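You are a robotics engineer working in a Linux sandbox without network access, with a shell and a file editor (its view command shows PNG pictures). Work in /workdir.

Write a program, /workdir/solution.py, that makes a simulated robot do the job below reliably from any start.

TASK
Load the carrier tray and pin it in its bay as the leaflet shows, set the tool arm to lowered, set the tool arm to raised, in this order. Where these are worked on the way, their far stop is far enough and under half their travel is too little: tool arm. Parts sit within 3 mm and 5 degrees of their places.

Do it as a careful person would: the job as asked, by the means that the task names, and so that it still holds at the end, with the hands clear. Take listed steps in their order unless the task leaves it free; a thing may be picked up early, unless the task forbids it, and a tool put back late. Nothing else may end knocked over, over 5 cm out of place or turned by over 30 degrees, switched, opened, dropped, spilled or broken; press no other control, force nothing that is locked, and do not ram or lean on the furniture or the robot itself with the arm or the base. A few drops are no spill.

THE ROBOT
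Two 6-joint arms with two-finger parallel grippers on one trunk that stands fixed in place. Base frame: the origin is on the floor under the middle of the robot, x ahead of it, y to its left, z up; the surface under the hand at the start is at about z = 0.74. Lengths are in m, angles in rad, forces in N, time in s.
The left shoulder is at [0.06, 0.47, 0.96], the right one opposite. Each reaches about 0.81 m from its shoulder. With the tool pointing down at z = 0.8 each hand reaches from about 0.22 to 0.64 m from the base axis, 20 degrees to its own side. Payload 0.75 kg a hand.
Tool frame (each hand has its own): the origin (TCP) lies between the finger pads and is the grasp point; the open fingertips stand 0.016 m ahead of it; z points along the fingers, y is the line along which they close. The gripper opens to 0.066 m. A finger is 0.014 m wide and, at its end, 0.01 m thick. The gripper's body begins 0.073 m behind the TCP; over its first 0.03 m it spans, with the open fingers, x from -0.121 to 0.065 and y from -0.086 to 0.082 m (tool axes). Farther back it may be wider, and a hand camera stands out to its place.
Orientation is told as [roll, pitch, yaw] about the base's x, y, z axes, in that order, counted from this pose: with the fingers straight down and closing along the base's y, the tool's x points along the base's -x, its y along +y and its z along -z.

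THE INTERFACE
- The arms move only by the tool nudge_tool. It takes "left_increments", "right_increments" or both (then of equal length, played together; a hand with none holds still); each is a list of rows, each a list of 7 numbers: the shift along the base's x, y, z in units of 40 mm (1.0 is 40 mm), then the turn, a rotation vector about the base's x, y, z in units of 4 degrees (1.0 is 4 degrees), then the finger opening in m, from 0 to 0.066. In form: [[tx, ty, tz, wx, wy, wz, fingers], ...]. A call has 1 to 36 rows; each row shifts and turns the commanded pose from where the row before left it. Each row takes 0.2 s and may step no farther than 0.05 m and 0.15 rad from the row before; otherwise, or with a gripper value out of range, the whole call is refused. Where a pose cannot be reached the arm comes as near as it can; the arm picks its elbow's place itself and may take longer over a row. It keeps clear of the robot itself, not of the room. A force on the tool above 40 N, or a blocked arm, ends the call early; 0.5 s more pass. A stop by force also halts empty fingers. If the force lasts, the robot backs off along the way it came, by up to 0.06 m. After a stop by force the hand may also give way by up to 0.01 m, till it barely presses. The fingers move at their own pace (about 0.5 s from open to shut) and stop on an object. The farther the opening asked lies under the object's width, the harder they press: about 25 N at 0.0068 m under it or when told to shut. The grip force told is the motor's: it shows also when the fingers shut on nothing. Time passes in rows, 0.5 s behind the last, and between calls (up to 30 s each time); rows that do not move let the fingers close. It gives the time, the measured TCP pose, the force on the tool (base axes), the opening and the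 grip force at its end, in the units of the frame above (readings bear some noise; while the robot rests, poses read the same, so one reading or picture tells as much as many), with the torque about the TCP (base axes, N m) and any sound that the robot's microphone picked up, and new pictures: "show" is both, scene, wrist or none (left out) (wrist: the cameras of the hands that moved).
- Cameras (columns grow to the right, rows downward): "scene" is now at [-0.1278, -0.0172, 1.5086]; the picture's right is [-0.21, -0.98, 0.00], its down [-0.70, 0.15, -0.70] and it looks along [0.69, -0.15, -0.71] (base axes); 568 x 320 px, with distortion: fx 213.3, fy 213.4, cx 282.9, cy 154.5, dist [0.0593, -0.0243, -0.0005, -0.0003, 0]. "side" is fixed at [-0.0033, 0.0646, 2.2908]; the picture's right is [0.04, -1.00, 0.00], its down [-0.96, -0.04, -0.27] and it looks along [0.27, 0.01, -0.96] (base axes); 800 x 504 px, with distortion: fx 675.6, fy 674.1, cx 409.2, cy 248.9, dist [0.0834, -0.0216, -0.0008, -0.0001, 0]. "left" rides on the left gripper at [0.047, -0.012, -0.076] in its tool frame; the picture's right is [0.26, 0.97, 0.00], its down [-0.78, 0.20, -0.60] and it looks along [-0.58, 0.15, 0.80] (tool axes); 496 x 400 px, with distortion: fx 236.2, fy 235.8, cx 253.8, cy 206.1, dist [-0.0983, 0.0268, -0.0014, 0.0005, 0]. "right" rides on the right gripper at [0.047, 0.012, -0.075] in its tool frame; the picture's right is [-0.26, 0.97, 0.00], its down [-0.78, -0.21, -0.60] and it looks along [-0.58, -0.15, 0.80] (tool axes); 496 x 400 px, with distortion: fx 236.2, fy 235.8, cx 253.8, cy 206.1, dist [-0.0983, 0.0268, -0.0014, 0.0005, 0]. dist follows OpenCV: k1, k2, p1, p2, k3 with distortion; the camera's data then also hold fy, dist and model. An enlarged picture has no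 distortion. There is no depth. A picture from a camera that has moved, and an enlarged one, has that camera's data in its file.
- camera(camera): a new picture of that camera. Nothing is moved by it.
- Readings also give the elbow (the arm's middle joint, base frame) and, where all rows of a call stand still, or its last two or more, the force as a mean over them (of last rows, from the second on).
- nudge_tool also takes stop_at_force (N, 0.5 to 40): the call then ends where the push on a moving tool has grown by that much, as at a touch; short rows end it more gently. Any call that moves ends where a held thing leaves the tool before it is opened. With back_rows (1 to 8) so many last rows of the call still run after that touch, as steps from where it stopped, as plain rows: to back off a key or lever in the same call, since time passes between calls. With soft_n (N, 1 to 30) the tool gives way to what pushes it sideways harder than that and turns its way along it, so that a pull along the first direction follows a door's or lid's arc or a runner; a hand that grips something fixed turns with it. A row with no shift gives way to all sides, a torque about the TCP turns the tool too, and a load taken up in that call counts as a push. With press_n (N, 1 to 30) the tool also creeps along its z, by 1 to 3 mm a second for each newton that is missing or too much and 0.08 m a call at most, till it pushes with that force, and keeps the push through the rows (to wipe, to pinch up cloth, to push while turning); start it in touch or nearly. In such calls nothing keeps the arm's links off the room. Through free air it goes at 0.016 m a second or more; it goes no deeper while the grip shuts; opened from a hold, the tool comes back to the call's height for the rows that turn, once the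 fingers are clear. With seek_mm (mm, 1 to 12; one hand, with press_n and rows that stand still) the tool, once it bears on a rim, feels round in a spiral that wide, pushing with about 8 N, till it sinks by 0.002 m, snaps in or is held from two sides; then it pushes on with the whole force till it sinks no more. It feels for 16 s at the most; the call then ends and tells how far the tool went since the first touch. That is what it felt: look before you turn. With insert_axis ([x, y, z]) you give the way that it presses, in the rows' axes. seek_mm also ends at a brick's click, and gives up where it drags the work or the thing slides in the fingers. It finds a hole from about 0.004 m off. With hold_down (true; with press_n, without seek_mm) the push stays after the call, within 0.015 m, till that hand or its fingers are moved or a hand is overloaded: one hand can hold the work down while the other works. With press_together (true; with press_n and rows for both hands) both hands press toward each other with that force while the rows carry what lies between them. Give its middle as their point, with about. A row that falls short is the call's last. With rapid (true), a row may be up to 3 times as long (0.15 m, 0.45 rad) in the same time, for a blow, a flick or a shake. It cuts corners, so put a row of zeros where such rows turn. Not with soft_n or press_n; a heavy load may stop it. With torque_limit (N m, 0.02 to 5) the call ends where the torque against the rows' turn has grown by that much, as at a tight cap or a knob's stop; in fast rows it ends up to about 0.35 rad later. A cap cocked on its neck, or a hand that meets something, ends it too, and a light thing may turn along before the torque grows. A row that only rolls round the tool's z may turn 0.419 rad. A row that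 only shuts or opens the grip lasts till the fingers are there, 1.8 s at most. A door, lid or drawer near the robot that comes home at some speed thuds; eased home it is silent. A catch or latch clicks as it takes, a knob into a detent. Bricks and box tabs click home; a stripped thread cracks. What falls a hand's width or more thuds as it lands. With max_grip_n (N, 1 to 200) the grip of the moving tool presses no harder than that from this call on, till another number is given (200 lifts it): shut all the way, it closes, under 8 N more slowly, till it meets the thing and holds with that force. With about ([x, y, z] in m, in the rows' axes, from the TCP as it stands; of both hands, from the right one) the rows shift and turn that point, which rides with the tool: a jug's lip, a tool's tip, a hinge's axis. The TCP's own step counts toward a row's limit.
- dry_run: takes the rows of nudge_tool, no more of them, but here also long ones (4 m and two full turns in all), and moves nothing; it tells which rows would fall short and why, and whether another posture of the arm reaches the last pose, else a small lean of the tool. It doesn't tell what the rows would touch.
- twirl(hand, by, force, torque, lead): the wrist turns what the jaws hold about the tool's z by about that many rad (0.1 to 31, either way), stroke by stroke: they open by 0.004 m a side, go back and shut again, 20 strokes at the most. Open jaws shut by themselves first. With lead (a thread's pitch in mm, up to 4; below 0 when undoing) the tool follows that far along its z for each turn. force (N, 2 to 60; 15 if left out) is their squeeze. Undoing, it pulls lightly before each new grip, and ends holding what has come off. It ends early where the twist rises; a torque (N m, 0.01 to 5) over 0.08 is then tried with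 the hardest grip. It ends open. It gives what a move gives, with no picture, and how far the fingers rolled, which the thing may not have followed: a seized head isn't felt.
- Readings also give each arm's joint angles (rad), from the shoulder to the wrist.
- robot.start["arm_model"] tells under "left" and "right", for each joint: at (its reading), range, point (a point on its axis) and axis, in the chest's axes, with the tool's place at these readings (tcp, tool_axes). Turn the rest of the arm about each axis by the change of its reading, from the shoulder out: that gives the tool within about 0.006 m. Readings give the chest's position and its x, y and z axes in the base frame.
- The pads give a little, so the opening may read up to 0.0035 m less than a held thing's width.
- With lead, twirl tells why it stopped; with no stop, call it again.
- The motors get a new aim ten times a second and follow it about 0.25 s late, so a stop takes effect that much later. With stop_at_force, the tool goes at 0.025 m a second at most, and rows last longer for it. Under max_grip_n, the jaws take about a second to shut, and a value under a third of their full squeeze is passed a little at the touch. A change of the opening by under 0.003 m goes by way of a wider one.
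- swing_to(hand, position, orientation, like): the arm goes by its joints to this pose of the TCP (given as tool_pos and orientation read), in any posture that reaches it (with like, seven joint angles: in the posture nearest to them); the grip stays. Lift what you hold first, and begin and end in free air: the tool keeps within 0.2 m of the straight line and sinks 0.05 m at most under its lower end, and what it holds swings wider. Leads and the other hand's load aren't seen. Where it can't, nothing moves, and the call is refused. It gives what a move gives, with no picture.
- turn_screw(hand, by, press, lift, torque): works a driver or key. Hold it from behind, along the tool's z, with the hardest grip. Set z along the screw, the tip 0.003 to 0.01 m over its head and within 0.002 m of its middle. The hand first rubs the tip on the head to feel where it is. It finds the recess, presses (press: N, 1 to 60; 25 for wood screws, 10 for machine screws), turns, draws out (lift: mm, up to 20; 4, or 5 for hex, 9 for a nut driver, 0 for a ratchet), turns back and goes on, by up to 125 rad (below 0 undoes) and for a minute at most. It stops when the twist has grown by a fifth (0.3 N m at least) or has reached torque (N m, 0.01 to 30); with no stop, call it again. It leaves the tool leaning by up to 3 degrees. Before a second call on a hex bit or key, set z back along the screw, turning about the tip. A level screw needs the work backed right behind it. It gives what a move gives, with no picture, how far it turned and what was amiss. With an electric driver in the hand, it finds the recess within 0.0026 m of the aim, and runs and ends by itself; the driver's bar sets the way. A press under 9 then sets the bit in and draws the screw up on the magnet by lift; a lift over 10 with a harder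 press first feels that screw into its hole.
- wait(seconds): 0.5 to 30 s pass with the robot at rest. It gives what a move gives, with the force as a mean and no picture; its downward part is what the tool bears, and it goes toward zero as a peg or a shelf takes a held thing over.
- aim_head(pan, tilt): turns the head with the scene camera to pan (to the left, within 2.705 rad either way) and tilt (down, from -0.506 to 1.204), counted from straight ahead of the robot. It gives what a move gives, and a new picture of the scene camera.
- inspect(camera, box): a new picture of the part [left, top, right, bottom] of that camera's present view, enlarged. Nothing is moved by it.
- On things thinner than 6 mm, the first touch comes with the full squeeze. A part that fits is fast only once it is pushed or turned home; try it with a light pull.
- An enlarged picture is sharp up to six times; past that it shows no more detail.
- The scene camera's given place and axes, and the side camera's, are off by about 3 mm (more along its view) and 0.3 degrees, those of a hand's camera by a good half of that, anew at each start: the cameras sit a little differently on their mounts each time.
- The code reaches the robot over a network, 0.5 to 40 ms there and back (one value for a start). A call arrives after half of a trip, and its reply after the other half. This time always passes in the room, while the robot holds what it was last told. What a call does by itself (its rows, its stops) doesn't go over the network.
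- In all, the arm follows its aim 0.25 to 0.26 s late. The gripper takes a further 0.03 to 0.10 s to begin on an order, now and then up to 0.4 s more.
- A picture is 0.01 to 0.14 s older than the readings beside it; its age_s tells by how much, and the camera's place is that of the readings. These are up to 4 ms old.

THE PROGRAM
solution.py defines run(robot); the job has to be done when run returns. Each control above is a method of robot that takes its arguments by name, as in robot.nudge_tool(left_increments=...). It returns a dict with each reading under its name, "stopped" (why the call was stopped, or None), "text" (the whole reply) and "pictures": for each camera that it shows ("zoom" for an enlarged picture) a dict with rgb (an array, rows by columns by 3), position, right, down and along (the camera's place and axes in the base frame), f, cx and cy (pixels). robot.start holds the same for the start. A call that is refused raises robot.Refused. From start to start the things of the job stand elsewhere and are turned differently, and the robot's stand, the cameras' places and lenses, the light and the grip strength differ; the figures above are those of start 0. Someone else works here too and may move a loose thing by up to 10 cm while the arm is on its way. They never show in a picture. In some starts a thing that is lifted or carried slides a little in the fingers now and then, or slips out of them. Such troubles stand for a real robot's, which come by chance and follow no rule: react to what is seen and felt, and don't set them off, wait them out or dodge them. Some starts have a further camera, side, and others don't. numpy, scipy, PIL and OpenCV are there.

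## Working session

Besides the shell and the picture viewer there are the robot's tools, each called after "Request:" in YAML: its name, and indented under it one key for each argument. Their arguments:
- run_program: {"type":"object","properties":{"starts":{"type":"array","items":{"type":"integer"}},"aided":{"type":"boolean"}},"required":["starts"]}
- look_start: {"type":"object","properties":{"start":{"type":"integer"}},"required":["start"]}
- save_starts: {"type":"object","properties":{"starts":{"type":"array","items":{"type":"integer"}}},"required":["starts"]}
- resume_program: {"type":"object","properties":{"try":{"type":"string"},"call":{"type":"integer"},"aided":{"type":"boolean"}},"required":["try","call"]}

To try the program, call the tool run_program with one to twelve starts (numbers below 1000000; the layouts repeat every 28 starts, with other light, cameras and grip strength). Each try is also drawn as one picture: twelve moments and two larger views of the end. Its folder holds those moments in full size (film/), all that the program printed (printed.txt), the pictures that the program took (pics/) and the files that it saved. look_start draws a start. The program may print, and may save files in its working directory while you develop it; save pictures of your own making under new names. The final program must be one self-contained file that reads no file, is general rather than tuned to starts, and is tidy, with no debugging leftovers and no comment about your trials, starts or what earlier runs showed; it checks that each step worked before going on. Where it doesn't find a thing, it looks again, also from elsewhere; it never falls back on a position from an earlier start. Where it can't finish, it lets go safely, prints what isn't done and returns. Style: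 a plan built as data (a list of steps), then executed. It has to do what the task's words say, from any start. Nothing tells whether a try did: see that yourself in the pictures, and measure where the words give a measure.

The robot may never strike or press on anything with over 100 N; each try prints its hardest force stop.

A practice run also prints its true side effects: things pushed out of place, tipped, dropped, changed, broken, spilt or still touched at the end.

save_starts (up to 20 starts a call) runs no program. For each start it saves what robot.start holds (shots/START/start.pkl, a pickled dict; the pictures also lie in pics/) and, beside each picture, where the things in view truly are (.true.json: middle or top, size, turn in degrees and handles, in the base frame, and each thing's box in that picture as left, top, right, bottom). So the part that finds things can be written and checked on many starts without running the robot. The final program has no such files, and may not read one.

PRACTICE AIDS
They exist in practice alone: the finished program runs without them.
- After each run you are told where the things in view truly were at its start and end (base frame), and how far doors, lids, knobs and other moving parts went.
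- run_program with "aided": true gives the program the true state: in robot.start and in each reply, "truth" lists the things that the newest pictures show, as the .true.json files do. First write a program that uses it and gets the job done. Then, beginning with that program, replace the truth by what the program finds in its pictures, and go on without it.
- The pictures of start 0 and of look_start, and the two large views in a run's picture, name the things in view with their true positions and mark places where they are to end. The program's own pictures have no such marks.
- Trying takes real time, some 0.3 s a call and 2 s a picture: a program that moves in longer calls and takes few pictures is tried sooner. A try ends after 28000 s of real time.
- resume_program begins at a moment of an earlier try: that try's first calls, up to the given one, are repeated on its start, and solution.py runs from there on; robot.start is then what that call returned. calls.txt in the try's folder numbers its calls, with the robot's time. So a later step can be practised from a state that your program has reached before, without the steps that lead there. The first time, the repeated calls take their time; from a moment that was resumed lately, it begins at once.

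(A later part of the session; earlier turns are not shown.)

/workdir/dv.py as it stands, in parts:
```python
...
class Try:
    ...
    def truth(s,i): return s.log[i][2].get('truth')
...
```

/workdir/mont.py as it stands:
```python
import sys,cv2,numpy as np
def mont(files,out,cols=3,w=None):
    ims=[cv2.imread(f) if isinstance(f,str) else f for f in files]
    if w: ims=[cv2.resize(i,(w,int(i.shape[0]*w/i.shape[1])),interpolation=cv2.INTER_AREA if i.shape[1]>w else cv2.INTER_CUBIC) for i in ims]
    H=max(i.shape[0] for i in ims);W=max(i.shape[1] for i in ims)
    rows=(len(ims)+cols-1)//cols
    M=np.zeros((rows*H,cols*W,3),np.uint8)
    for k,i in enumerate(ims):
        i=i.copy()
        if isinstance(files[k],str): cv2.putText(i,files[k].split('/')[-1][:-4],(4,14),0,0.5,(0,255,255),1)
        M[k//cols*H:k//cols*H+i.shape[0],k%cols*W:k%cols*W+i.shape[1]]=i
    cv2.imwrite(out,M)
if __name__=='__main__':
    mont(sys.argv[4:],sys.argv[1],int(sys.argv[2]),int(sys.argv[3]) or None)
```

```bash
cd /workdir && sed -n 331,630p src/g_job.py
```

```text
            self.room.move_tray(frame)
        elif thing and thing is not self.room.tool_arm:
            thing.frame = frame
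            self.room.parts.append(thing)
        arm.grip(grasp.opening, grasp.opening)
        arm.go(arm.tool @ inverse(grasp.frame) @ grasp.back(), pace=0.007)

    def set_down(self, arm, goal):
        """Stands the load on a surface that it hangs over."""
        self.measure_hold(arm.look(), arm)
        self.close_in(arm, *(shift(z=height) @ goal @ inverse(arm.hold) for height in (0.013, 0.006)))
        arm.go(shift(z=goal[2, 3] - 0.0025 - (arm.tool @ arm.hold)[2, 3]) @ arm.tool, pace=0.002, learn=False)
        self.let_go(arm, pose((*(arm.tool @ arm.hold)[:2, 3], goal[2, 3]), goal[:3, :3]))

    def insert(self, arm, local, rim):
        """Fits the load into the tray at this pose in the tray's frame; rim is the height of the opening over the tray's foot."""
        def tool_for(height):
            return tray.frame @ shift(z=height - local[2, 3]) @ local @ inverse(arm.hold)

        def look(points=None):
            view = arm.look(points)
            self.measure_hold(view, arm)
            self.measure_tray(view, arm)

        def height():
            return (inverse(tray.frame) @ arm.tool @ arm.hold)[2, 3]

        def lower(goal):
            arm.go(shift(z=goal - height()) @ arm.tool, pace=0.002, learn=False)

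        room, part, tray = self.room, arm.load, self.room.tray
        surroundings = carry(local, corners((-0.04, -0.025, 0.01), (0.04, 0.025, 0.065)))
        self.travel(arm, arm.solve(tool_for(local[2, 3] + HOVER)))
        look()
        for _ in range(3):
            arm.go(tool_for(rim + 0.013), tool_for(rim + 0.008), pace=0.006)
            for gap in (0.005, 0.0045):
                look(carry(tray.frame, surroundings))
                arm.approach(tool_for(rim + gap), -0.005 * EZ, carry(arm.hold, part.kind.marks[1:]), 0.0009)
            lower(rim - 0.006)
            if height() < rim - 0.003:
                break
            lower(rim + 0.01)
        else:
            raise Trouble(f"the {part.kind.name} doesn't go in")
        lower(local[2, 3] - 0.002)
        self.let_go(arm, tray.frame @ local)
        view = arm.look(carry(tray.frame, surroundings))
        self.measure_tray(view, arm)
        part.frame = self.measure(view, arm, part, SOCKETED)
        if not room.snap(part, local).snug:
            raise Trouble(f"the {part.kind.name} doesn't sit right")

    def carry_tray(self, arm, goal):
        arm.go(levelled(arm.load.frame, BENCH + TRAY_HEIGHTS[0]) @ inverse(arm.hold), pace=0.004, learn=False)
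        self.measure_hold(arm.look(), arm)
        router = self.router(arm, arm.gap, arm.load, arm.hold)
        path = self.tray_way(router, arm.tool @ arm.hold, goal, arm.hold)
        if path is None:
            raise Trouble("there is no clear way for the tray")
        arm.go(arm.frames(path[0])[1], pace=0.004, learn=False)
        arm.follow(router.paced(path, 0.014))
        self.set_down(arm, goal)

    def move(self, hop, rim=None):
        """Carries out a hop. Until it has worked, grasps like its own are charged for it."""
        room, arm = self.room, hop.arm
        local, blame = inverse(room.tray.frame) @ hop.goal, self.blame.copy()
        self.blame.update({(arm, grasp): 1 for grasp in hop.thing.kind.grasps if apart(grasp.frame, hop.grasp.frame)[1] < 10 * DEG})
        if not self.take(hop):
            return
        self.achieved.discard("check")
        if arm.load is room.tray:
            self.carry_tray(arm, hop.goal)
        else:
            arm.go(shift(z=LIFT) @ arm.tool, pace=0.005)
            self.measure_hold(arm.look(), arm)
            if hop.final:
                self.insert(arm, local, rim)
            else:
                self.travel(arm, arm.solve(shift(z=LIFT) @ hop.goal @ inverse(arm.hold)))
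                self.set_down(arm, hop.goal)
        self.blame = blame

    # -- the steps

    def load_coil(self):
        room = self.room
        errands = []
        for coil in room.loose():
            others = [box for part in room.parts if part is not coil for box in part.boxes]
            goals = [room.tray.frame @ local for kind, local in room.order if kind is coil.kind]
            goals = [goal for goal in goals if clearance(others, carry(goal, [[(x, 0, 0.022) for x in (-0.02, 0, 0.02)]]), 0)[0] > 0.008]
            if goals:
                errands.append((coil, goals))
        if not errands:
            raise Trouble("no coil is left for the empty pockets")
        self.move(self.choose(errands), TRAY_TOP)

    @staticmethod
    def pin_goals(tray_frame):
        return list(tray_frame @ PINNED @ spin(EZ, np.arange(0, 360, 15) * DEG))

    def clear_corridor(self):
        room = self.room
        avoid = placed(room.bay.frame, blocks((-170, 170, -400, 100, 0, 60), (-600, 0, -400, 100, 0, 60)))
        hop = self.open_hop(self.relay_hops(self.in_the_way()[0], self.pin_goals(room.bay.frame @ HOME), avoid))
        if not hop:
            raise Trouble("there is no way to get at what lies in the tray's way")
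        self.move(hop)

    def bring_tray(self):
        self.move(self.choose([(self.room.tray, [self.room.bay.frame @ ENTRY])]))

    def slide_tray(self):
        room, tray, home = self.room, self.room.tray, self.room.bay.frame @ HOME
        grasps = list(sliding_grasps())
        costs = efforts(self.arms, [tray.frame, home], grasps, 0.0, room.obstacles(tray)).sum(1, keepdims=True)
        hop = min(self.hops(costs, tray, grasps, [home], True), key=lambda hop: hop.cost, default=None)
        if not hop:
            raise Trouble("neither hand can slide the tray")
        if not self.take(hop):
            return
        arm, height = hop.arm, hop.arm.tool[2, 3]
        for depth in (max(self.tray_in_bay()[1, 3], -0.135), -0.07, -0.012, 0.006):
            view = arm.look()
            self.measure_hold(view, arm)
            room.move_tray(arm.tool @ arm.hold)
            match = view.among(room.screens(room.bay)).fit(BAY.shape, room.bay.frame, (0.001,) * 3 + (0.005,) * 3, BROAD[2:])
            goal = (match.frame if match.score > 0.5 else room.bay.frame) @ HOME @ shift(y=depth) @ inverse(arm.hold)
            if depth > self.tray_in_bay()[1, 3] - 0.002:
                arm.go(pose((*goal[:2, 3], height), goal[:3, :3]), pace=0.005, learn=False)
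        self.let_go(arm)
        self.achieved.discard("survey")

    def pin_tray(self):
        pin = next(part for part in self.room.parts if part.kind is PIN)
        self.move(self.choose([(pin, self.pin_goals(self.room.tray.frame))]), TONGUE)

    def tool_arm_depth(self):
        """How far the tool arm is down, by the scene camera."""
        room, tool_arm = self.room, self.room.tool_arm
        raised, lowered = room.bay.frame, room.bay.frame @ shift(z=-STROKE)
        view = room.head.look(np.vstack([Thing(HEAD, frame).corners for frame in (raised, lowered)]))
        view = view.among(room.screens(tool_arm))
        match = max((view.fit(HEAD.shape, between(raised, lowered, share), (0.001, 0.001, 0.01, 0.003, 0.003, 0.003), BROAD[1:])
                     for share in np.linspace(0, 1, 9)), key=lambda match: match.score)
        if match.score < 0.45:
            raise Trouble("the tool arm isn't in sight")
        depth = raised[2, 3] - match.frame[2, 3]
        tool_arm.frame = raised @ shift(z=-depth)
        return depth

    def take_handle(self):
        room, tool_arm = self.room, self.room.tool_arm
        self.tool_arm_depth()
        stations = [room.bay.frame @ shift(z=z) for z in (0.008, -STROKE / 2, -STROKE - 0.008)]
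        costs = efforts(self.arms, stations, HEAD.grasps, 0.0, room.boxes(tool_arm)).sum(1, keepdims=True)
        for hop in sorted(self.hops(costs, tool_arm, HEAD.grasps, [tool_arm.frame], True), key=lambda hop: hop.cost):
            arm, grasp = hop.arm, hop.grasp
            if clearance(tool_arm.boxes[1:], *arm.balls(arm.solve(tool_arm.frame @ grasp.frame), grasp.opening)) > 0.008:
                break
        else:
            raise Trouble("neither hand can work the tool arm")
        self.blame[arm, grasp] += 2
        self.travel(arm, arm.solve(tool_arm.frame @ grasp.back()), grasp.opening)
        frame = self.measure(arm.look(), arm, tool_arm, (0.004,) * 3 + (0.01,) * 3)
        self.close_in(arm, frame @ grasp.back(), frame @ grasp.frame)
        self.clasp(arm, grasp, tool_arm)
        return arm

    def set_tool_arm(self, name, depth):
        room = self.room
        arm = next((arm for arm in self.arms if arm.load is room.tool_arm), None) or self.take_handle()
        sense, beyond = (1 if depth else -1), 0.003
        for _ in range(4):
            arm.go(room.bay.frame @ shift(z=-depth - sense * beyond) @ inverse(arm.hold), pace=0.006, learn=False)
            short = sense * (depth - self.tool_arm_depth())
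            if short < 0.003:
                return self.achieved.add(name)
            beyond = min(beyond + short, 0.02)
        raise Trouble(f"the tool arm stops {short / MM:.0f} mm short")

    def finish(self):
        for arm in self.arms:
            if arm.load is self.room.tool_arm:
                self.let_go(arm)
        self.survey()
        if self.tool_arm_depth() > 0.005:
            self.achieved.discard("raised")
        if len(self.room.seated()) < len(POCKETS):
            raise Trouble("not all coils are seen in their pockets")
        self.achieved.add("finish")

    def check_load(self):
        self.survey()
        self.achieved.add("check")

    def free_hands(self):
        """Stands a part that is still in a hand on a free place."""
        for arm in self.arms:
            if arm.load:
                arm.load.frame, grasp = arm.tool @ arm.hold, replace(arm.grasp, frame=inverse(arm.hold))
                places = self.room.free_places(arm.load, ())
                costs = efforts([arm], places, [grasp], LIFT, self.room.boxes())[0, :, 0]
                if not np.isfinite(costs).any():
                    raise Trouble(f"there is no place for the {arm.load.kind.name}")
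                self.travel(arm, arm.solve(shift(z=LIFT) @ places[costs.argmin()] @ grasp.frame))
                self.set_down(arm, places[costs.argmin()])

    def recover(self):
        """Gets the hands out of whatever they were at, so that the room can be looked at afresh."""
        room = self.room
        self.achieved -= {"survey", "finish"}
        for arm in [arm for arm in self.arms if arm.load]:
            arm.read(arm.robot.wait(seconds=0.5))
            frame = arm.tool @ arm.hold
            if arm.load is room.tray and arm.gap > 0.0025:
                level = room.on_surface(carry(frame, corners((-0.098, -0.16, 0), (0.098, 0.046, 0))))[:, 2].max()
                arm.go(shift(z=min(level, BENCH + PLATE) - frame[2, 3]) @ arm.tool, pace=0.003, learn=False)
            if arm.gap <= 0.0025:
                arm.load = None
            if arm.load in (room.tray, room.tool_arm):
                self.let_go(arm)
            elif frame[2, 3] < BENCH + 0.04:
                arm.go(shift(z=LIFT) @ arm.tool, pace=0.005, learn=False)

    def give_up(self):
        if self.room.tray:
            self.recover()
            self.free_hands()
            self.withdraw()


@dataclass
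class Step:
    name: str
    act: Callable
    done: Callable
    patience: int = 6       # how often it may fail


def plan(job):
    room = job.room

    def achieved(name):
        return lambda: name in job.achieved

    def loaded(count):
        return lambda: len(room.seated()) >= count or job.tray_home()

    return [
        Step("move the arms out of the camera's way", job.clear_view, achieved("clear view")),
        Step("find the bay", partial(job.gaze, room.find_fixtures), lambda: room.bay and room.rack, 2),
        Step("read the leaflet", partial(job.gaze, room.read_leaflet), lambda: room.order, 2),
        *(Step(f"calibrate the {arm.name} arm", partial(job.calibrate, arm), achieved(arm.name), 4) for arm in job.arms),
        Step("survey the bench", job.survey, achieved("survey")),
        Step("free the hands", job.free_hands, lambda: all(arm.load in (None, room.tool_arm) for arm in job.arms)),
        Step("find all parts", job.search, job.all_found, 3),
        *(Step(f"load coil {count}", job.load_coil, loaded(count)) for count in range(1, len(POCKETS) + 1)),
        Step("clear the tray's way", job.clear_corridor, lambda: job.tray_home() or not job.in_the_way()),
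        Step("bring the tray to the bay", job.bring_tray, job.tray_before_bay),
        Step("check the load", job.check_load, lambda: "check" in job.achieved or job.tray_home()),
        Step("slide the tray home", job.slide_tray, job.tray_home),
        Step("pin the tray", job.pin_tray, room.pinned),
        Step("lower the tool arm", partial(job.set_tool_arm, "lowered", STROKE), achieved("lowered"), 4),
        Step("raise the tool arm", partial(job.set_tool_arm, "raised", 0.0), achieved("raised"), 4),
        Step("withdraw and check", job.finish, achieved("finish"), 2),
    ]


def run(robot):
    def attempt(name, act):
        try:
            act()
        except (Trouble, robot.Refused) as trouble:
            print(f"{name}: {trouble}")
            return False
        return True

    job = Job(robot)
    steps = plan(job)
    for _ in range(MOST_ACTS):
        step = next((step for step in steps if not step.done()), None)
        if step is None:
            return
        if not step.patience:
            break
        if not attempt(step.name, step.act):
            step.patience -= 1
            attempt("get clear", job.recover)
    attempt("let go", job.give_up)
    print("Not done:", ", ".join(later.name for later in steps[steps.index(step):]))
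```

```bash
cd /workdir && cat hooks.py devwrap.py dev.sh mk.sh p.sh q.sh sh.py dv.py ed.py
```

```text
class _Stop(Exception): pass
def _f(F): return f"[{F[0,3]*1e3:.1f} {F[1,3]*1e3:.1f} {F[2,3]*1e3:.1f}|{' '.join(f'{x:.1f}' for x in turn_of(F)/DEG)}]"
def _wrap(cls,name,after=None,before=None):
    g=getattr(cls,name)
    def w(*a,**k):
        if before: before(*a,**k)
        r=g(*a,**k)
        if after: after(r,*a,**k)
        return r
    setattr(cls,name,w)
_plan=plan; _TR=[]
def plan(job):
    globals()['JOB']=job
    steps=_plan(job)
    for st in steps:
        def act(st=st,g=st.act):
            if STOP_AT and st.name.startswith(STOP_AT): raise _Stop
            say('STEP',st.name,st.patience)
            try: g()
            except Exception as e:
                say('TROUBLE',e); _TR.append(str(e))
                if _TR.count(str(e))>=3 or len(_TR)>7: print('DEV STOP',e); raise _Stop
                raise
        st.act=act
    return steps
def _parts(r,room,*a,**k): say('  parts',[(p.kind.name[:3],round(p.score,2),'c'*p.checked+'s'*p.snug,(p.middle*1e3).round().astype(int).tolist(),round(lean(p.frame)/DEG)) for p in room.parts])
_wrap(Room,'survey',_parts); _wrap(Room,'revise',_parts)
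_wrap(Room,'find_tray',lambda r,room: say('  tray',_f(room.tray.frame),'in bay',_f(inverse(room.bay.frame)@room.tray.frame)))
_wrap(Room,'note',lambda r,room,eye,state,thing,m: say('  note',thing.kind.name,round(m.score,2),round(m.seen,2),'moved',_f(inverse(thing.frame)@m.frame)))
_wrap(Job,'calibrate',lambda r,job,arm: say('  errors',arm.errors*1e3,job.room.head.errors*1e3,'misfits',np.array([np.linalg.norm(s.misfit(s.eye.errors,s.thing.frame)) for s in job.room.sightings])))
_wrap(Job,'move',before=lambda job,h,rim=None: say('  hop',h.thing.kind.name,h.arm.name,'final' if h.final else 'relay',round(h.cost,1),'from',_f(h.thing.frame),'to',_f(h.goal),'lean',round(180-lean(h.grasp.frame)/DEG),'w',h.grasp.width,'gc',round(h.grasp.cost,2)))
_wrap(Arm,'grip',lambda r,arm,*o: say('  grip',o,'gap',round(arm.gap*1e3,1)))
_go=Arm.go
def _go2(arm,*stops,**k):
    _go(arm,*stops,**k); say('    go miss',(arm.tool[:3,3]-stops[-1][:3,3])*1e3,turn_of(arm.tool@inverse(stops[-1]))/DEG,'F',arm.force)
Arm.go=_go2
_fit=View.fit
def _fit2(v,shape,frame,*a,**k):
    m=_fit(v,shape,frame,*a,**k); globals()['_LAST']=(m,frame); return m
View.fit=_fit2
def _m(tag):
    m,f=_LAST; say('   ',tag,round(m.score,2),round(m.seen,2),'moved',_f(inverse(f)@m.frame))
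_settle=View.settle
def _settle2(v,shape,frames,*a):
    m=_settle(v,shape,frames,*a); globals()['_LAST']=(m,frames[0]); return m
View.settle=_settle2
_wrap(Job,'measure',lambda r,job,v,arm,t,*a: _m('measure '+t.kind.name))
_fo=Arm.follow
def _fo2(arm,path,learn=True):
    _fo(arm,path,learn)
    if _sys._getframe(1).f_code.co_name=='approach': say('    approach miss',(arm.tool[:3,3]-arm.frames(path[-1])[1][:3,3])*1e3,'joints',(arm.joints-path[-1])*1e3)
Arm.follow=_fo2
_mt=Job.measure_tray
def _mt2(job,v,arm):
    f=job.room.tray.frame; _mt(job,v,arm); m=_LAST[0]
    say('    tray',round(m.score,2),round(m.seen,2),'moved',_f(inverse(f)@job.room.tray.frame),*(('load in tray',_f(inverse(job.room.tray.frame)@arm.tool@arm.hold)) if arm.load else ()))
Job.measure_tray=_mt2
_mh=Job.measure_hold
def _mh2(job,v,arm):
    h=arm.hold; _mh(job,v,arm); m=v.among(job.room.screens(arm.load)).fit(arm.load.kind.shape,arm.tool@arm.hold,(1e-5,)*6,(2,))
    say('    hold',round(m.score,2),round(m.seen,2),'moved',_f(inverse(h)@arm.hold),'vs grasp',_f(arm.grasp.frame@arm.hold))
Job.measure_hold=_mh2
_wrap(Job,'tool_arm_depth',lambda r,job: say('  depth',round(r*1e3,1)))
_VF=open('views.pk','wb')
def _dump(v,eye):
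    room=JOB.room
    _pk.dump(dict(i=len(_LOG)-1,eye=eye,frame=v.frame,solids=[(s.points,s.planes) for s in v.solids],things=[(t.kind.name,t.frame,t.score,t.checked) for t in room.things(())],
        arms=[dict(tool=a.tool,gap=a.gap,load=a.load and a.load.kind.name,hold=a.hold,joints=a.joints,errors=a.errors) for a in room.arms],head=room.head.errors),_VF); _VF.flush()
_wrap(Arm,'look',lambda v,arm,*a: _dump(v,arm.name)); _wrap(Head,'view',lambda v,h,p: _dump(v,'scene'))

# ======== DEV
import pickle as _pk, time as _tm, traceback as _tb
np.set_printoptions(precision=1,suppress=True,linewidth=200)
_LOG=[]; _T0=_tm.time(); _OUT=open('dev.txt','w')
def say(*a):
    print(f'[{len(_LOG)} {_tm.time()-_T0:.0f}s]',*a,file=_OUT,flush=True)
def _pack(r):
    r=dict(r); r.pop('text',None)
    r['pictures']={k:{**p,'rgb':cv2.imencode('.png',p['rgb'])[1].tobytes()} for k,p in (r.get('pictures') or {}).items()}
    return r
class _Proxy:
    def __init__(s,robot): s.r=robot; s.start=robot.start; s.Refused=robot.Refused; s.f=open('log.pk','wb'); s.put('start',{},robot.start)
    def put(s,name,k,r): _LOG.append(name); _pk.dump((name,k,_pack(r) if isinstance(r,dict) else r),s.f); s.f.flush()
    def __getattr__(s,name):
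        def call(**k):
            try: r=getattr(s.r,name)(**k)
            except s.Refused as e: s.put(name,k,str(e)); raise
            s.put(name,k,r)
            if r.get('stopped'): say('STOPPED',r['stopped'])
            t=r.get('text','')
            for w in ('thud','click','crack','sound','heard'):
                if w in t: say('SOUND',[l for l in t.split('\n') if w in l][:1]); break
            return r
        return call
exec(_HOOKS)
_run=run
def run(robot):
    try: _run(_Proxy(robot))
    except _Stop: pass
    except Exception: say(_tb.format_exc()); print(_tb.format_exc()[-600:])
    say('END'); print('calls',len(_LOG),'real',round(_tm.time()-_T0),'cpu',round(_tm.process_time()))
#!/bin/bash
# dev.sh WATCH_SECONDS [STOP_AT]
./mk.sh
(echo "WATCH=$1; STOP_AT='$2'"; cat watchdog.py lib.py; python3 -c "print('_HOOKS='+repr(open('hooks.py').read()))"; cat devwrap.py) > solution.py
python3 -m py_compile solution.py && echo built
#!/bin/bash
# builds lib.py from src
cat src/*.py > lib.py
#!/bin/bash
# p.sh RUN from to [width]
awk -F'[][ ]' -v a=$2 -v b=$3 '$2>=a && $2<=b' runs/$1/dev.txt | sed 's/np.float64//g' | cut -c1-${4:-190}
#!/bin/bash
# q.sh RUN from to : compact log
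./p.sh $1 $2 $3 ${4:-130} | grep -v "parts \[" | grep -v "go miss" 
from dv import *
import sys
T=Try(sys.argv[1]); ids=eval(sys.argv[2]); ids=[i for i in ids if i in T.views]
ims=[T.show(i,1) for i in ids]
ims=[cv2.resize(im,(496,400)) for im in ims]
cols=int(sys.argv[3]) if len(sys.argv)>3 else 3
while len(ims)%cols: ims.append(ims[0]*0)
cv2.imwrite('pics/m.png',np.vstack([np.hstack(ims[k:k+cols]) for k in range(0,len(ims),cols)])); print(ids)
from lib import *
import pickle
from mont import mont
np.set_printoptions(precision=2,suppress=True,linewidth=200)
def load(d): return pickle.load(open(f'runs/{d}/log.pkl','rb'))
def draw(view,items,s=2,crop=None,gamma=.8,text=''):
    im=(255*(view.rgb[...,::-1]/255.)**gamma).astype(np.uint8)
    im=cv2.resize(im,None,fx=s,fy=s,interpolation=cv2.INTER_CUBIC); allp=[]
    for it in items:
        shape,frame=it[:2]; col=it[2] if len(it)>2 else (0,255,0)
        _,px,n,k=view.outline(shape,frame); px=px*s+(s-1)/2; allp.append(px)
        for p in px: cv2.circle(im,tuple(np.int32(p*16)),14,col,-1,cv2.LINE_AA,4)
    if crop is not None and len(np.vstack(allp)):
        p=np.vstack(allp); a=np.maximum(p.min(0)-crop,0).astype(int); b=(p.max(0)+crop).astype(int); im=im[a[1]:b[1],a[0]:b[0]].copy()
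    cv2.putText(im,text,(3,12),0,.45,(0,255,255),1)
    return im
def tpose(t,base=None):
    R=turn(EZ*t.get('yaw',0)*DEG); c=np.array(t['centre'])
    if t['name']=='carrier tray': return pose(c+R@[0,.057,-.018],R)
    if t['name']=='sample coil': return pose(np.r_[c[:2],t['foot_top_z'][0]],R)
    if t['name']=='index pin': return pose(np.r_[c[:2],t['foot_top_z'][0]],R)
    if t['name']=='tool arm': return pose([c[0],c[1]+.021,.74],turn(-EZ*np.pi/2))
def rough(v,shape,T,rad=60,blur=2,yaws=(0,),step=2):
    best=(-9,None); g=np.mgrid[-rad:rad+1:step,-rad:rad+1:step].reshape(2,-1).T
    for y in yaws:
      for sc in (.9,1,1.1):
        F=T@spin(EZ,y*DEG); m=carry(F,shape.middle); F=pose((m-v.frame[:3,3])*(sc-1))@F
        _,px,n,k=v.outline(shape,F,False); a=v.agreement(px,n,k,g,blur); i=a.argmax()
        if a[i]>best[0]: best=(a[i],v.swung(F,shape.middle,v.project(carry(F,shape.middle))+g[i]))
    return best
LOOSE=[.03]*3+[.2]*3
def allpk(f):
    out=[]
    with open(f,'rb') as h:
        try:
            for _ in range(5000): out.append(pickle.load(h))
        except Exception: pass
    return out
KINDS={k.name:k for k in [*COILS.values(),PIN,TRAY,HEAD,BAY,RACK,LEAFLET]}
class Try:
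    def __init__(s,d):
        import glob,os
        d=glob.glob(f'runs/*{d}')[0]; s.log=allpk(d+'/log.pk'); s.views={v['i']:v for v in allpk(d+'/views.pk')} if os.path.exists(d+'/views.pk') else {}
        s.start=dict(s.log[0][2]); s.start['pictures']={k:s.dec(p) for k,p in s.start['pictures'].items()}
    def dec(s,p): return {**p,'rgb':cv2.imdecode(np.frombuffer(p['rgb'],np.uint8),1)}
    def pic(s,i): return s.dec(list(s.log[i][2]['pictures'].values())[0])
    def view(s,i):
        w=s.views[i]; return View(s.pic(i),w['frame'],[Solid(*x) for x in w['solids']])
    def room(s,i):
        w=s.views[i]; R=Room(s); R.surveys=1; R.head.errors=w['head']
        for n,f,sc,ch in w['things']:
            t=Thing(KINDS[n],f,sc,ch); a={'bay':'bay','rack':'rack','leaflet':'leaflet','tool arm':'tool_arm','tray':'tray'}.get(n)
            setattr(R,a,t) if a else R.parts.append(t)
        for a,d in zip(R.arms,w['arms']):
            a.joints,a.errors,a.gap,a.hold,a.margin=d['joints'],d['errors'],d['gap'],d['hold'],0; a.load=d['load'] and Thing(KINDS[d['load']],a.tool@a.hold)
        R.order=[(COILS[c],seat(k)) for k,c in enumerate((RED,DARK,BLUE,BLUE,RED,DARK))]
        return R
    def truth(s,i): return s.log[i][2].get('truth')
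    def show(s,i,sc=1):
        R=s.room(i); v=s.view(i); it=[(t.kind.shape,t.frame) for t in R.things(())]+[(a.load.kind.shape,a.load.frame,(255,0,255)) for a in R.arms if a.load]
        return draw(v,it,sc,text=str(i))
import sys
def sub(f,*pairs):
    s=open('src/'+f).read()
    for a,b in zip(pairs[::2],pairs[1::2]):
        assert s.count(a)==1,(f,s.count(a),a[:60]); s=s.replace(a,b)
    open('src/'+f,'w').write(s)
def cut(f,a,b,new):
    s=open('src/'+f).read(); assert s.count(a)==1,(f,a,s.count(a)); i=s.index(a); j=s.index(b,i+1) if b else len(s)
    open('src/'+f,'w').write(s[:i]+new+s[j:])
```

```bash
cd /workdir && cat exp1.py mock.py; ls runs | tail -8; grep -n "" runs/020_start12/dev.txt | tail -70 | cut -c1-220
```

```text
_plan2=plan
def _exp(job):
    room=job.room; rng=np.random.default_rng(1); rb=job.arms[0].robot; t0=_tm.time(); n=0
    for coil in list(room.parts):
        if coil.kind is PIN or not coil.upright or _tm.time()-t0>800: continue
        grasps=[g for g in coil.kind.grasps if g.fine and 180-lean(g.frame)/DEG>10]
        hops=job.hops(efforts(job.arms,[coil.frame],grasps,LIFT,room.obstacles(coil)),coil,grasps,[coil.frame],False)
        hop=min(hops,key=lambda h:h.cost,default=None)
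        if not hop or hop.cost>3: continue
        try:
            if not job.take(hop): continue
            arm=hop.arm; base=arm.tool; F=base@arm.hold; c0=carry(F,(0,0,.0335))
            def truth():
                tr=[t for t in rb.wait(seconds=0.5)['truth'] if t['name']=='sample coil']
                return min(tr,key=lambda t:np.linalg.norm(np.array(t['centre'])-c0))
            first=np.array(truth()['centre']); c0=first; off=np.zeros(3)
            for k in range(24):
                mode='ABC'[n%3]; n+=1
                dz=rng.choice([-.004,-.002,0,.001,.002]); a=rng.uniform(-2.5,2.5)
                G=pose(off)@F@spin(EX,a*DEG)@inverse(F)@base
                arm.go(shift(z=.008)@G,shift(z=dz)@G,pace=.003,learn=False); arm.relax()
                b=truth(); z=(arm.tool[2,3]-G[2,3])*1e3; gaps=[]
                if mode=='B':
                    for o in (.0045,.0085): arm.grip(o); gaps.append(arm.gap)
                if mode=='C':
                    arm.heed(rb.nudge_tool(**{arm.name+'_increments':[[0]*6+[0]]*3,'max_grip_n':2})); gaps.append(arm.gap)
                arm.grip(.022,.022); t=truth()
                say('TRIAL',mode,f'dz {dz*1e3:.0f} z {z:.1f} a {a:.1f}','before',b['tilt'],'after',t['tilt'],'moved',(np.array(t['centre'])-b['centre'])*1e3,np.array(gaps)*1e3,'lean',round(180-lean(base)/DEG))
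                if t['tilt']>20: break
                off=np.array(t['centre'])-first; off[2]=0; c0=np.array(t['centre'])
                arm.go(shift(z=.004)@pose(off)@base,pose(off)@base,pace=.003,learn=False)
                arm.opening=0.; arm.heed(rb.nudge_tool(**{arm.name+'_increments':[[0]*6+[0]]*3,'max_grip_n':200}))
                base=pose(-off)@arm.tool
                if _tm.time()-t0>800: break
            job.let_go(arm)
        except Trouble as e: say('TROUBLE',e); job.recover()
    raise _Stop
def plan(job):
    steps=_plan2(job); t=[t for t in job.arms[0].robot.start['truth'] if t['name']=='index pin'][0]['centre']
    if any(np.allclose(t[:2],p,atol=.002) for p in EXPA):
        k=[s.name for s in steps].index('load coil 1'); return steps[:k]+[Step('exp',partial(_exp,job),lambda:False)]
    return [s for s in steps if not s.name.startswith('load coil')]
EXPA=[[0.387, 0.163], [0.384, 0.275]]
from dv import *
import lib,ld,sys,time,traceback
LAY=pickle.load(open('layouts.pkl','rb'))
class Robot:
    class Refused(Exception): pass
    def __init__(s,n): s.start=ld.start(n); s.calls=0; s.rows=0; s.gap={'left':WIDE,'right':WIDE}; s.q={}; s.T={}
    def reply(s):
        s.calls+=1; r=dict(stopped=None)
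        for h in s.q: r.update({f'{h}_joint angles':np.insert(s.q[h],2,0),f'{h}_tool_pos':s.T[h][:3,3],f'{h}_finger_gap':s.gap[h],f'{h}_wrist_force':[0,0,0]})
        return r
    def wait(s,seconds): return s.reply()
    def swing_to(s,hand,position,orientation,like):
        s.q[hand]=np.delete(like,2); s.T[hand]=links(1 if hand=='left' else -1,s.q[hand])[1]; return s.reply()
    def nudge_tool(s,**k):
        (name,rows),=k.items(); h=name.split('_')[0]; assert 1<=len(rows)<=36
        for r in rows:
            r=np.array(r); assert np.linalg.norm(r[:3])*.04<=.05 and np.linalg.norm(r[3:6])*4*DEG<=.15 and 0<=r[6]<=.066,r
            s.T[h]=pose(s.T[h][:3,3]+r[:3]*.04,turn(r[3:6]*4*DEG)@s.T[h][:3,:3]); s.rows+=1
        s.q[h]=postures(1 if h=='left' else -1,s.T[h]); s.gap[h]=rows[-1][6] or s.width; return s.reply()
def setup(n,rng):
    L=LAY[n]; rb=Robot(n); J=Job(rb); R=J.room; T=L['things']
    B=tpose([t for t in T if t['name']=='tool arm'][0]); R.bay=Thing(BAY,B); R.rack=Thing(RACK,B@shift(.2605,-.16)); R.tool_arm=Thing(HEAD,B)
    R.tray=Thing(TRAY,levelled(tpose([t for t in T if t['name']=='carrier tray'][0]),BENCH)); R.leaflet=Thing(LEAFLET,L['leaflet']); R.surveys=1
    R.order=[(COILS[c],seat(k)) for k,c in enumerate((RED,DARK,BLUE,BLUE,RED,DARK))]; cols=list(rng.permutation([RED,DARK,BLUE]*2))
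    for t in T:
        if t['name'] in('sample coil','index pin'):
            k=PIN if t['name']=='index pin' else COILS[cols.pop()]; F=tpose(t)
            if t['tilt']>30:
                Rm=spin(EZ,t['yaw']*DEG)@spin(EX,t['tilt']*DEG*rng.choice([-1,1] if k is not PIN else [1])); F=pose(t['centre'])@Rm@shift(z=-.0205 if k is PIN else -.0335)
                F[2,3]+=max(0,t['foot_top_z'][0]+(.01 if k is PIN else .0088)-carry(F,k.marks[0])[2])
            R.parts.append(Thing(k,F,.9,True))
    for a in R.arms: a.margin=0
    J.achieved|={'left','right'}
    return rb,J
Arm.lag=lambda s,j,sense: np.zeros(6)
class NoView:
    def among(s,x): return s
    def fit(s,sh,f,*a): return Match(f,1,1,None)
Arm.look=lambda s,p=None: NoView()
def _sv(s,pan=0):
    l=inverse(s.bay.frame)@s.tray.frame
    if abs(l[0,3])<.01 and l[1,3]>0: s.move_tray(s.bay.frame@HOME)
Room.survey=_sv
Room.revise=lambda s,*a: None
Job.measure=lambda s,v,a,t,*k: t.frame
Head.aim=lambda s,p: None
Job.measure_tray=lambda s,v,a: None
Job.measure_hold=lambda s,v,a: None
def depth(s):
    a=[a for a in s.arms if a.load is s.room.tool_arm]
    d=float(np.clip(BENCH-(a[0].tool@a[0].hold)[2,3],0,.08)) if a else 0.
    s.room.tool_arm.frame=s.room.bay.frame@shift(z=-d); return d
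Job.tool_arm_depth=depth
_take=Job.take
def take(s,hop):
    s.arms[0].robot.width=hop.grasp.width; OUT.append(f"{hop.thing.kind.name[:3]}{hop.arm.name[0].upper()}{'' if hop.final else '>'}{hop.cost:.0f}/{180-lean(hop.grasp.frame)/DEG:.0f}"); return _take(s,hop)
Job.take=take
_th=Job.take_handle
def th(s): s.arms[0].robot.width=.0136; a=_th(s); OUT.append(f'handle{a.name[0]} {180-lean(a.tool)/DEG:.0f}'); return a
Job.take_handle=th
_follow=Arm.follow
def follow(s,path,learn=True):
    J=CUR[0]
    if not np.isnan(path).any() and len(path)>6:
        near=[t for t in J.room.things(()) if t.kind in(*COILS.values(),PIN,TRAY,HEAD) and clearance(t.boxes,np.array([[s.frames(q)[1][:3,3]] for q in (path[0],path[-1])]),0).min()<.012]
        near+=J.room.riders() if s.load is J.room.tray else []
        g=Router(s,J.room.boxes(*near),min(s.gap,s.opening or 1)).gaps(path).min(); MIN[0]=min(MIN[0],g)
    return _follow(s,path,learn)
Arm.follow=follow
if __name__=='__main__':
  for n in eval(sys.argv[1]):
    OUT=[]; MIN=[1]; rb,J=setup(n,np.random.default_rng(n)); CUR=[J]; lib.Job=lambda r:J; t0=time.time()
    import io,contextlib; buf=io.StringIO()
    try:
        with contextlib.redirect_stdout(buf): lib.run(rb)
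    except Exception: traceback.print_exc()
    print(n,f'{time.time()-t0:.0f}s calls {rb.calls} rows {rb.rows} gap {MIN[0]*1e3:.0f}',' '.join(OUT),*[l[:70] for l in dict.fromkeys(buf.getvalue().split('\n'))],flush=True)
017_start5
017_start7
018_start5
019_start5
020_start12
020_start13
020_start5
020_start9
124:[189 556s]   grip (0.036, 0.036) gap 36.4
125:[190 557s]     go miss [-0.6  0.9 -2.8] [ 0.5  0.2 -0.1] F [  5.9 -12.6  -3.9]
126:[190 557s] STEP pin the tray 5
127:[190 558s]   hop pin right final 1.8 from [335.7 -104.0 750.0|0.0 0.0 30.0] to [361.7 -100.9 741.0|0.0 0.0 89.9] lean 30 w 0.02 gc 0.2
128:[195 576s]   parts [('blu', 0.94, '', [569, -296, 767], 1), ('blu', 0.89, '', [443, -533, 768], 1), ('red', 0.86, '', [469, -285, 770], 0), ('bla', 0.74, '', [451, -411, 769], 0), ('bla', 0.82, 'c', [368, -461, 770],
129:[196 579s]     go miss [ 0.4 -1.5 -1.5] [-0.1  0.2 -0.2] F [0.7 1.3 3.9]
130:[197 580s]     measure pin 0.77 1.0 moved [0.9 2.9 2.5|-0.0 -0.2 0.5]
131:[198 582s]     go miss [ 0.5 -0.9 -0.1] [ 0.  -0.  -0.3] F [0.2 2.5 3.9]
132:[199 583s]   grip (0.0, 0.0) gap 18.3
133:[200 584s]     go miss [0.6 2.  3. ] [ 0.6 -0.2  0. ] F [ 1.   0.7 -5.1]
134:[201 585s]     hold 0.77 0.5 moved [0.3 -1.0 -0.6|0.0 0.0 0.0] vs grasp [0.2 1.1 0.5|0.2 0.1 0.3]
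135:[203 590s]     hold 0.82 0.51 moved [0.3 0.2 0.3|-0.0 -0.1 -0.0] vs grasp [0.5 1.3 0.8|0.2 0.0 0.3]
136:[203 590s]     tray 0.73 0.21 moved [-0.4 -1.2 2.1|-0.1 0.0 -0.0] load in tray [1.3 -139.7 32.9|-0.4 0.1 179.8]
137:[204 591s]     go miss [ 1.  -0.5 -1. ] [-0.2 -0.1 -0.2] F [1.2 1.2 3. ]
138:[205 593s]     hold 0.81 0.51 moved [0.2 0.5 0.5|-0.2 -0.0 -0.0] vs grasp [0.8 1.8 1.3|0.0 0.0 0.3]
139:[205 595s]     tray 0.16 0.14 moved [0.0 0.7 -0.8|-0.2 -0.0 -0.1] load in tray [0.6 -141.7 17.9|-0.3 -0.8 179.8]
140:[206 597s]     approach miss [0.9 1.  0. ] joints [-0.3  3.1 -5.8  1.   2.1 -2.3]
141:[207 599s]     approach miss [0.2 0.4 0.1] joints [-0.9 -0.9  1.1 -0.2 -4.5 -5.3]
142:[208 600s]     hold 0.85 0.51 moved [-0.1 0.0 0.1|-0.1 0.1 -0.0] vs grasp [0.7 1.8 1.4|-0.1 0.1 0.3]
143:[208 602s]     tray 0.16 0.13 moved [0.3 -0.0 0.3|0.1 -0.1 -0.1] load in tray [-0.3 -141.5 15.1|-0.1 0.0 -179.5]
144:[209 605s]     go miss [ 0.2 -0.7 -0.4] [-0.   0.  -0.1] F [0.3 0.9 2.5]
145:[210 607s]     go miss [0.4 0.7 9.7] [-0.1 -0.5  0.1] F [-10.5 -12.2  20.5]
146:[212 609s]   grip (0.036, 0.036) gap 35.4
147:[213 610s]     go miss [-0.2  0.1  0.8] [ 0.3 -0.  -0.2] F [ 4.4  7.8 -5. ]
148:[214 613s]     tray 0.22 0.29 moved [-0.6 -0.5 -0.3|-0.3 0.5 0.1]
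149:[214 613s]     measure pin 0.79 0.7 moved [-0.5 -1.7 -0.9|-2.1 0.2 -0.3]
150:[214 613s] STEP lower the tool arm 4
151:[215 616s]   depth 4.1
152:[218 627s]     measure tool arm 0.57 0.79 moved [4.5 -1.3 5.0|0.3 0.8 -0.3]
153:[219 630s]     go miss [-0.5 -0.5 -0.4] [-0.1  0.3  0.4] F [-0.4 -1.   2.6]
154:[220 631s]   grip (0.0, 0.0) gap 13.9
155:[221 633s] SOUND ['heard: thud']
156:[221 633s]     go miss [0.6 0.2 5.4] [-0.1 -0.5  0.8] F [-14.5  -5.3   7.7]
157:[222 635s]   depth 81.2
158:[222 635s] STEP raise the tool arm 4
159:[223 637s]     go miss [ 0.   0.2 -6.5] [-0.5  0.3  0.9] F [ 2.5  3.1 -4.4]
160:[224 639s]   depth 7.5
161:[225 640s]     go miss [ -0.1   0.4 -10.2] [-0.6  0.2  0.6] F [ 15.6   1.5 -11. ]
162:[226 642s]   depth 3.5
163:[227 643s]     go miss [ -0.3   0.3 -13.5] [-0.4  0.3  0.3] F [ 18.4   6.1 -18. ]
164:[228 645s]   depth 3.7
165:[229 646s]     go miss [ -0.1   0.3 -17.2] [-1.1  0.5  0.7] F [  4.1   4.7 -22.8]
166:[230 648s]   depth 3.8
167:[230 648s] TROUBLE the tool arm stops 4 mm short
168:[233 651s]   grip (0.036, 0.036) gap 35.6
169:[234 652s]     go miss [-0.1  0.5  0.7] [0.1 0.  0.9] F [-0.9  0.6 -4.9]
170:[234 652s] STEP survey the bench 6
171:[237 658s]   tray [503.3 -101.1 750.0|-0.0 -0.0 -90.1] in bay [-0.9 -1.3 10.0|0.0 0.0 0.0]
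172:[241 662s] TROUBLE can't multiply sequence by non-int of type 'numpy.bool'
173:[241 662s] Traceback (most recent call last):
174:  File "solution.py", line 1984, in run
175:    try: _run(_Proxy(robot))
176:         ~~~~^^^^^^^^^^^^^^^
177:  File "solution.py", line 1950, in run
178:    if not attempt(step.name, step.act):
179:           ~~~~~~~^^^^^^^^^^^^^^^^^^^^^
180:  File "solution.py", line 1936, in attempt
181:    act()
182:    ~~~^^
183:  File "<string>", line 19, in act
184:  File "solution.py", line 1460, in survey
185:    self.gaze(self.room.survey)
186:    ~~~~~~~~~^^^^^^^^^^^^^^^^^^
187:  File "solution.py", line 1407, in gaze
188:    return look()
189:  File "<string>", line 8, in w
190:  File "<string>", line 26, in _parts
191:TypeError: can't multiply sequence by non-int of type 'numpy.bool'
192:
193:[241 662s] END
```

```bash
cd /workdir && ./p.sh 020_start12 150 191 200; rm -f pics/m.png; python3 sh.py 020_start12 "[202,204,207,213]" 2; python3 - <<'E'
from dv import *
T=Try('020_start12')
for i in range(0,241):
    t=T.truth(i)
    if t and i>150:
        for x in t:
            if x['name'] in('index pin','carrier tray') and (i in (160,166,170,176,180,183,186,189,194,200,202,204,207,208,209,210,211,212,213,214,236)): print(i,T.log[i][0],x['name'][:5],x['centre'],x.get('yaw'),x.get('tilt'),x.get('foot_top_z'))
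E
```

```text
[150 468s]     go miss [0.5 0.8 1.6] [ 0.2 -0.3 -0.1] F [ 8.3  9.1 -4. ]
[150 468s] STEP survey the bench 6
[154 479s]   tray [503.3 -101.2 750.0|-0.0 -0.0 -90.1] in bay [-0.9 -1.3 10.0|0.0 0.0 0.0]
[159 483s]   parts [('blu', 0.94, '', [569, -296, 767], 1), ('blu', 0.89, '', [443, -533, 768], 1), ('pin', 0.88, '', [477, 75, 762], 1), ('red', 0.86, '', [469, -285, 770], 0), ('bla', 0.74, '', [451
[159 483s] STEP pin the tray 6
[159 484s]   hop pin left final 2.1 from [477.0 75.1 736.4|-0.0 -1.0 -0.8] to [361.7 -100.9 741.0|0.0 0.0 44.9] lean 30 w 0.02 gc 0.2
[161 492s]   parts [('blu', 0.94, '', [569, -296, 767], 1), ('blu', 0.89, '', [443, -533, 768], 1), ('red', 0.86, '', [469, -285, 770], 0), ('bla', 0.74, '', [451, -411, 769], 0), ('bla', 0.82, 'c', [
[162 494s]     go miss [ 1.1 -0.1  4.1] [-0.4 -0.2  0. ] F [-8.6  5.9  2.3]
[163 495s]     measure pin 0.81 1.0 moved [0.3 2.2 2.3|-0.1 -0.2 -0.0]
[164 496s]     go miss [ 1.3 -1.2  2.5] [-0.2 -0.3  0.2] F [-3.5  3.2  2.3]
[165 497s]     approach miss [0.  0.4 0.4] joints [ 0.4 -2.9  4.  -1.8 -4.3  0.2]
[166 498s]   grip (0.0, 0.0) gap 18.1
[167 500s]     go miss [-0.   1.1 -2.2] [ 0.6  0.3 -0. ] F [-0.6  1.9 -4.9]
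[168 501s]     hold 0.84 0.51 moved [0.8 -0.5 0.3|-0.0 -0.0 -0.0] vs grasp [-0.0 -0.0 -0.1|0.1 0.1 -0.3]
[170 510s]     hold 0.79 0.51 moved [0.2 -0.8 -0.7|0.0 0.0 -0.0] vs grasp [0.1 -0.8 -0.9|0.1 0.1 -0.3]
[170 510s]     tray 0.66 0.52 moved [-0.6 0.0 0.3|-0.0 -0.1 0.2] load in tray [-0.0 -142.6 33.4|-0.2 1.1 134.3]
[171 511s]     go miss [-0.8  0.3 -0.2] [0.3 0.2 0. ] F [ 2.  -4.6  3.1]
[172 513s]     hold 0.81 0.51 moved [0.1 1.2 1.2|-0.3 0.1 0.0] vs grasp [0.2 0.4 0.3|-0.2 0.2 -0.3]
[172 514s] TROUBLE the tray isn't where it was
[174 517s]     go miss [-2.3  0.7 -4.2] [ 0.3  0.6 -0.3] F [-0.2  2.  -5.1]
[174 517s] STEP survey the bench 6
[178 534s]   tray [503.3 -101.2 750.0|-0.0 -0.0 -90.1] in bay [-0.9 -1.3 10.0|0.0 0.0 0.0]
[182 538s]   parts [('blu', 0.94, '', [569, -296, 767], 1), ('blu', 0.89, '', [443, -533, 768], 1), ('red', 0.86, '', [469, -285, 770], 0), ('bla', 0.74, '', [451, -411, 769], 0), ('bla', 0.82, 'c', [
[182 538s] STEP free the hands 6
[185 551s]     hold 0.79 0.51 moved [-0.3 0.0 0.3|-0.2 0.1 -0.0] vs grasp [-0.1 0.4 0.6|-0.4 0.3 -0.3]
[186 552s]     go miss [ 0.5 -1.   1.1] [-0.5 -0.1  0.1] F [ 2.3 -3.6  2.8]
[187 554s]     go miss [ 0.5 -0.8  4.2] [-0.3 -0.1 -0.1] F [-1.5  0.4  7. ]
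[189 556s]   grip (0.036, 0.036) gap 36.4
[190 557s]     go miss [-0.6  0.9 -2.8] [ 0.5  0.2 -0.1] F [  5.9 -12.6  -3.9]
[190 557s] STEP pin the tray 5
[190 558s]   hop pin right final 1.8 from [335.7 -104.0 750.0|0.0 0.0 30.0] to [361.7 -100.9 741.0|0.0 0.0 89.9] lean 30 w 0.02 gc 0.2
[202, 204, 207, 213]
160 camera carri [0.449, -0.099, 0.768] -90.0 0 [0.75, 0.786]
160 camera index [0.476, 0.076, 0.76] 138.0 0 [0.74, 0.781]
166 nudge_tool carri [0.449, -0.099, 0.768] -90.0 0 [0.75, 0.786]
166 nudge_tool index [0.476, 0.077, 0.779] 139.0 1 [0.758, 0.799]
170 nudge_tool carri [0.449, -0.099, 0.768] -90.0 0 [0.75, 0.786]
170 nudge_tool index [0.362, -0.098, 0.788] -175.0 0 [0.768, 0.809]
176 aim_head carri [0.449, -0.099, 0.768] -90.0 0 [0.75, 0.786]
176 aim_head index [0.215, 0.621, 1.1] -129.0 29 [1.075, 1.125]
180 inspect carri [0.449, -0.099, 0.768] -90.0 0 [0.75, 0.786]
180 inspect index [0.214, 0.62, 1.1] -129.0 29 [1.075, 1.125]
183 nudge_tool carri [0.449, -0.099, 0.768] -90.0 0 [0.75, 0.786]
183 nudge_tool index [0.338, -0.1, 0.789] 170.0 0 [0.769, 0.81]
186 nudge_tool carri [0.449, -0.099, 0.768] -90.0 0 [0.75, 0.786]
186 nudge_tool index [0.338, -0.102, 0.77] 170.0 0 [0.75, 0.791]
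189 nudge_tool carri [0.449, -0.099, 0.768] -90.0 0 [0.75, 0.786]
189 nudge_tool index [0.338, -0.102, 0.77] 170.0 0 [0.75, 0.791]
194 camera carri [0.449, -0.099, 0.768] -90.0 0 [0.75, 0.786]
194 camera index [0.338, -0.102, 0.77] 170.0 0 [0.75, 0.791]
200 camera carri [0.449, -0.099, 0.768] -90.0 0 [0.75, 0.786]
200 camera index [0.34, -0.1, 0.793] 171.0 0 [0.773, 0.814]
202 camera carri [0.449, -0.099, 0.768] -90.0 0 [0.75, 0.786]
202 camera index [0.365, -0.1, 0.804] -130.0 0 [0.784, 0.825]
204 inspect carri [0.449, -0.099, 0.768] -90.0 0 [0.75, 0.786]
204 inspect index [0.364, -0.1, 0.788] -130.0 0 [0.768, 0.809]
207 inspect carri [0.449, -0.099, 0.768] -90.0 0 [0.75, 0.786]
207 inspect index [0.365, -0.099, 0.786] -130.0 0 [0.765, 0.806]
208 nudge_tool carri [0.449, -0.099, 0.768] -90.0 0 [0.75, 0.786]
208 nudge_tool index [0.365, -0.099, 0.774] -130.0 0 [0.754, 0.795]
209 nudge_tool carri [0.449, -0.099, 0.768] -90.0 0 [0.75, 0.786]
209 nudge_tool index [0.365, -0.099, 0.77] -128.0 2 [0.749, 0.791]
210 nudge_tool carri [0.449, -0.099, 0.768] -90.0 0 [0.75, 0.786]
210 nudge_tool index [0.365, -0.099, 0.77] -128.0 2 [0.749, 0.791]
211 nudge_tool carri [0.449, -0.099, 0.768] -90.0 0 [0.75, 0.786]
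211 nudge_tool index [0.363, -0.099, 0.761] -119.0 0 [0.741, 0.782]
212 nudge_tool carri [0.449, -0.099, 0.768] -90.0 0 [0.75, 0.786]
212 nudge_tool index [0.363, -0.099, 0.761] -119.0 0 [0.741, 0.782]
213 inspect carri [0.449, -0.099, 0.768] -90.0 0 [0.75, 0.786]
213 inspect index [0.363, -0.099, 0.761] -119.0 0 [0.741, 0.782]
214 inspect carri [0.449, -0.099, 0.768] -90.0 0 [0.75, 0.786]
214 inspect index [0.363, -0.099, 0.761] -119.0 0 [0.741, 0.782]
236 inspect carri [0.449, -0.099, 0.768] -90.0 0 [0.75, 0.786]
236 inspect index [0.363, -0.099, 0.761] -119.0 0 [0.741, 0.782]
```

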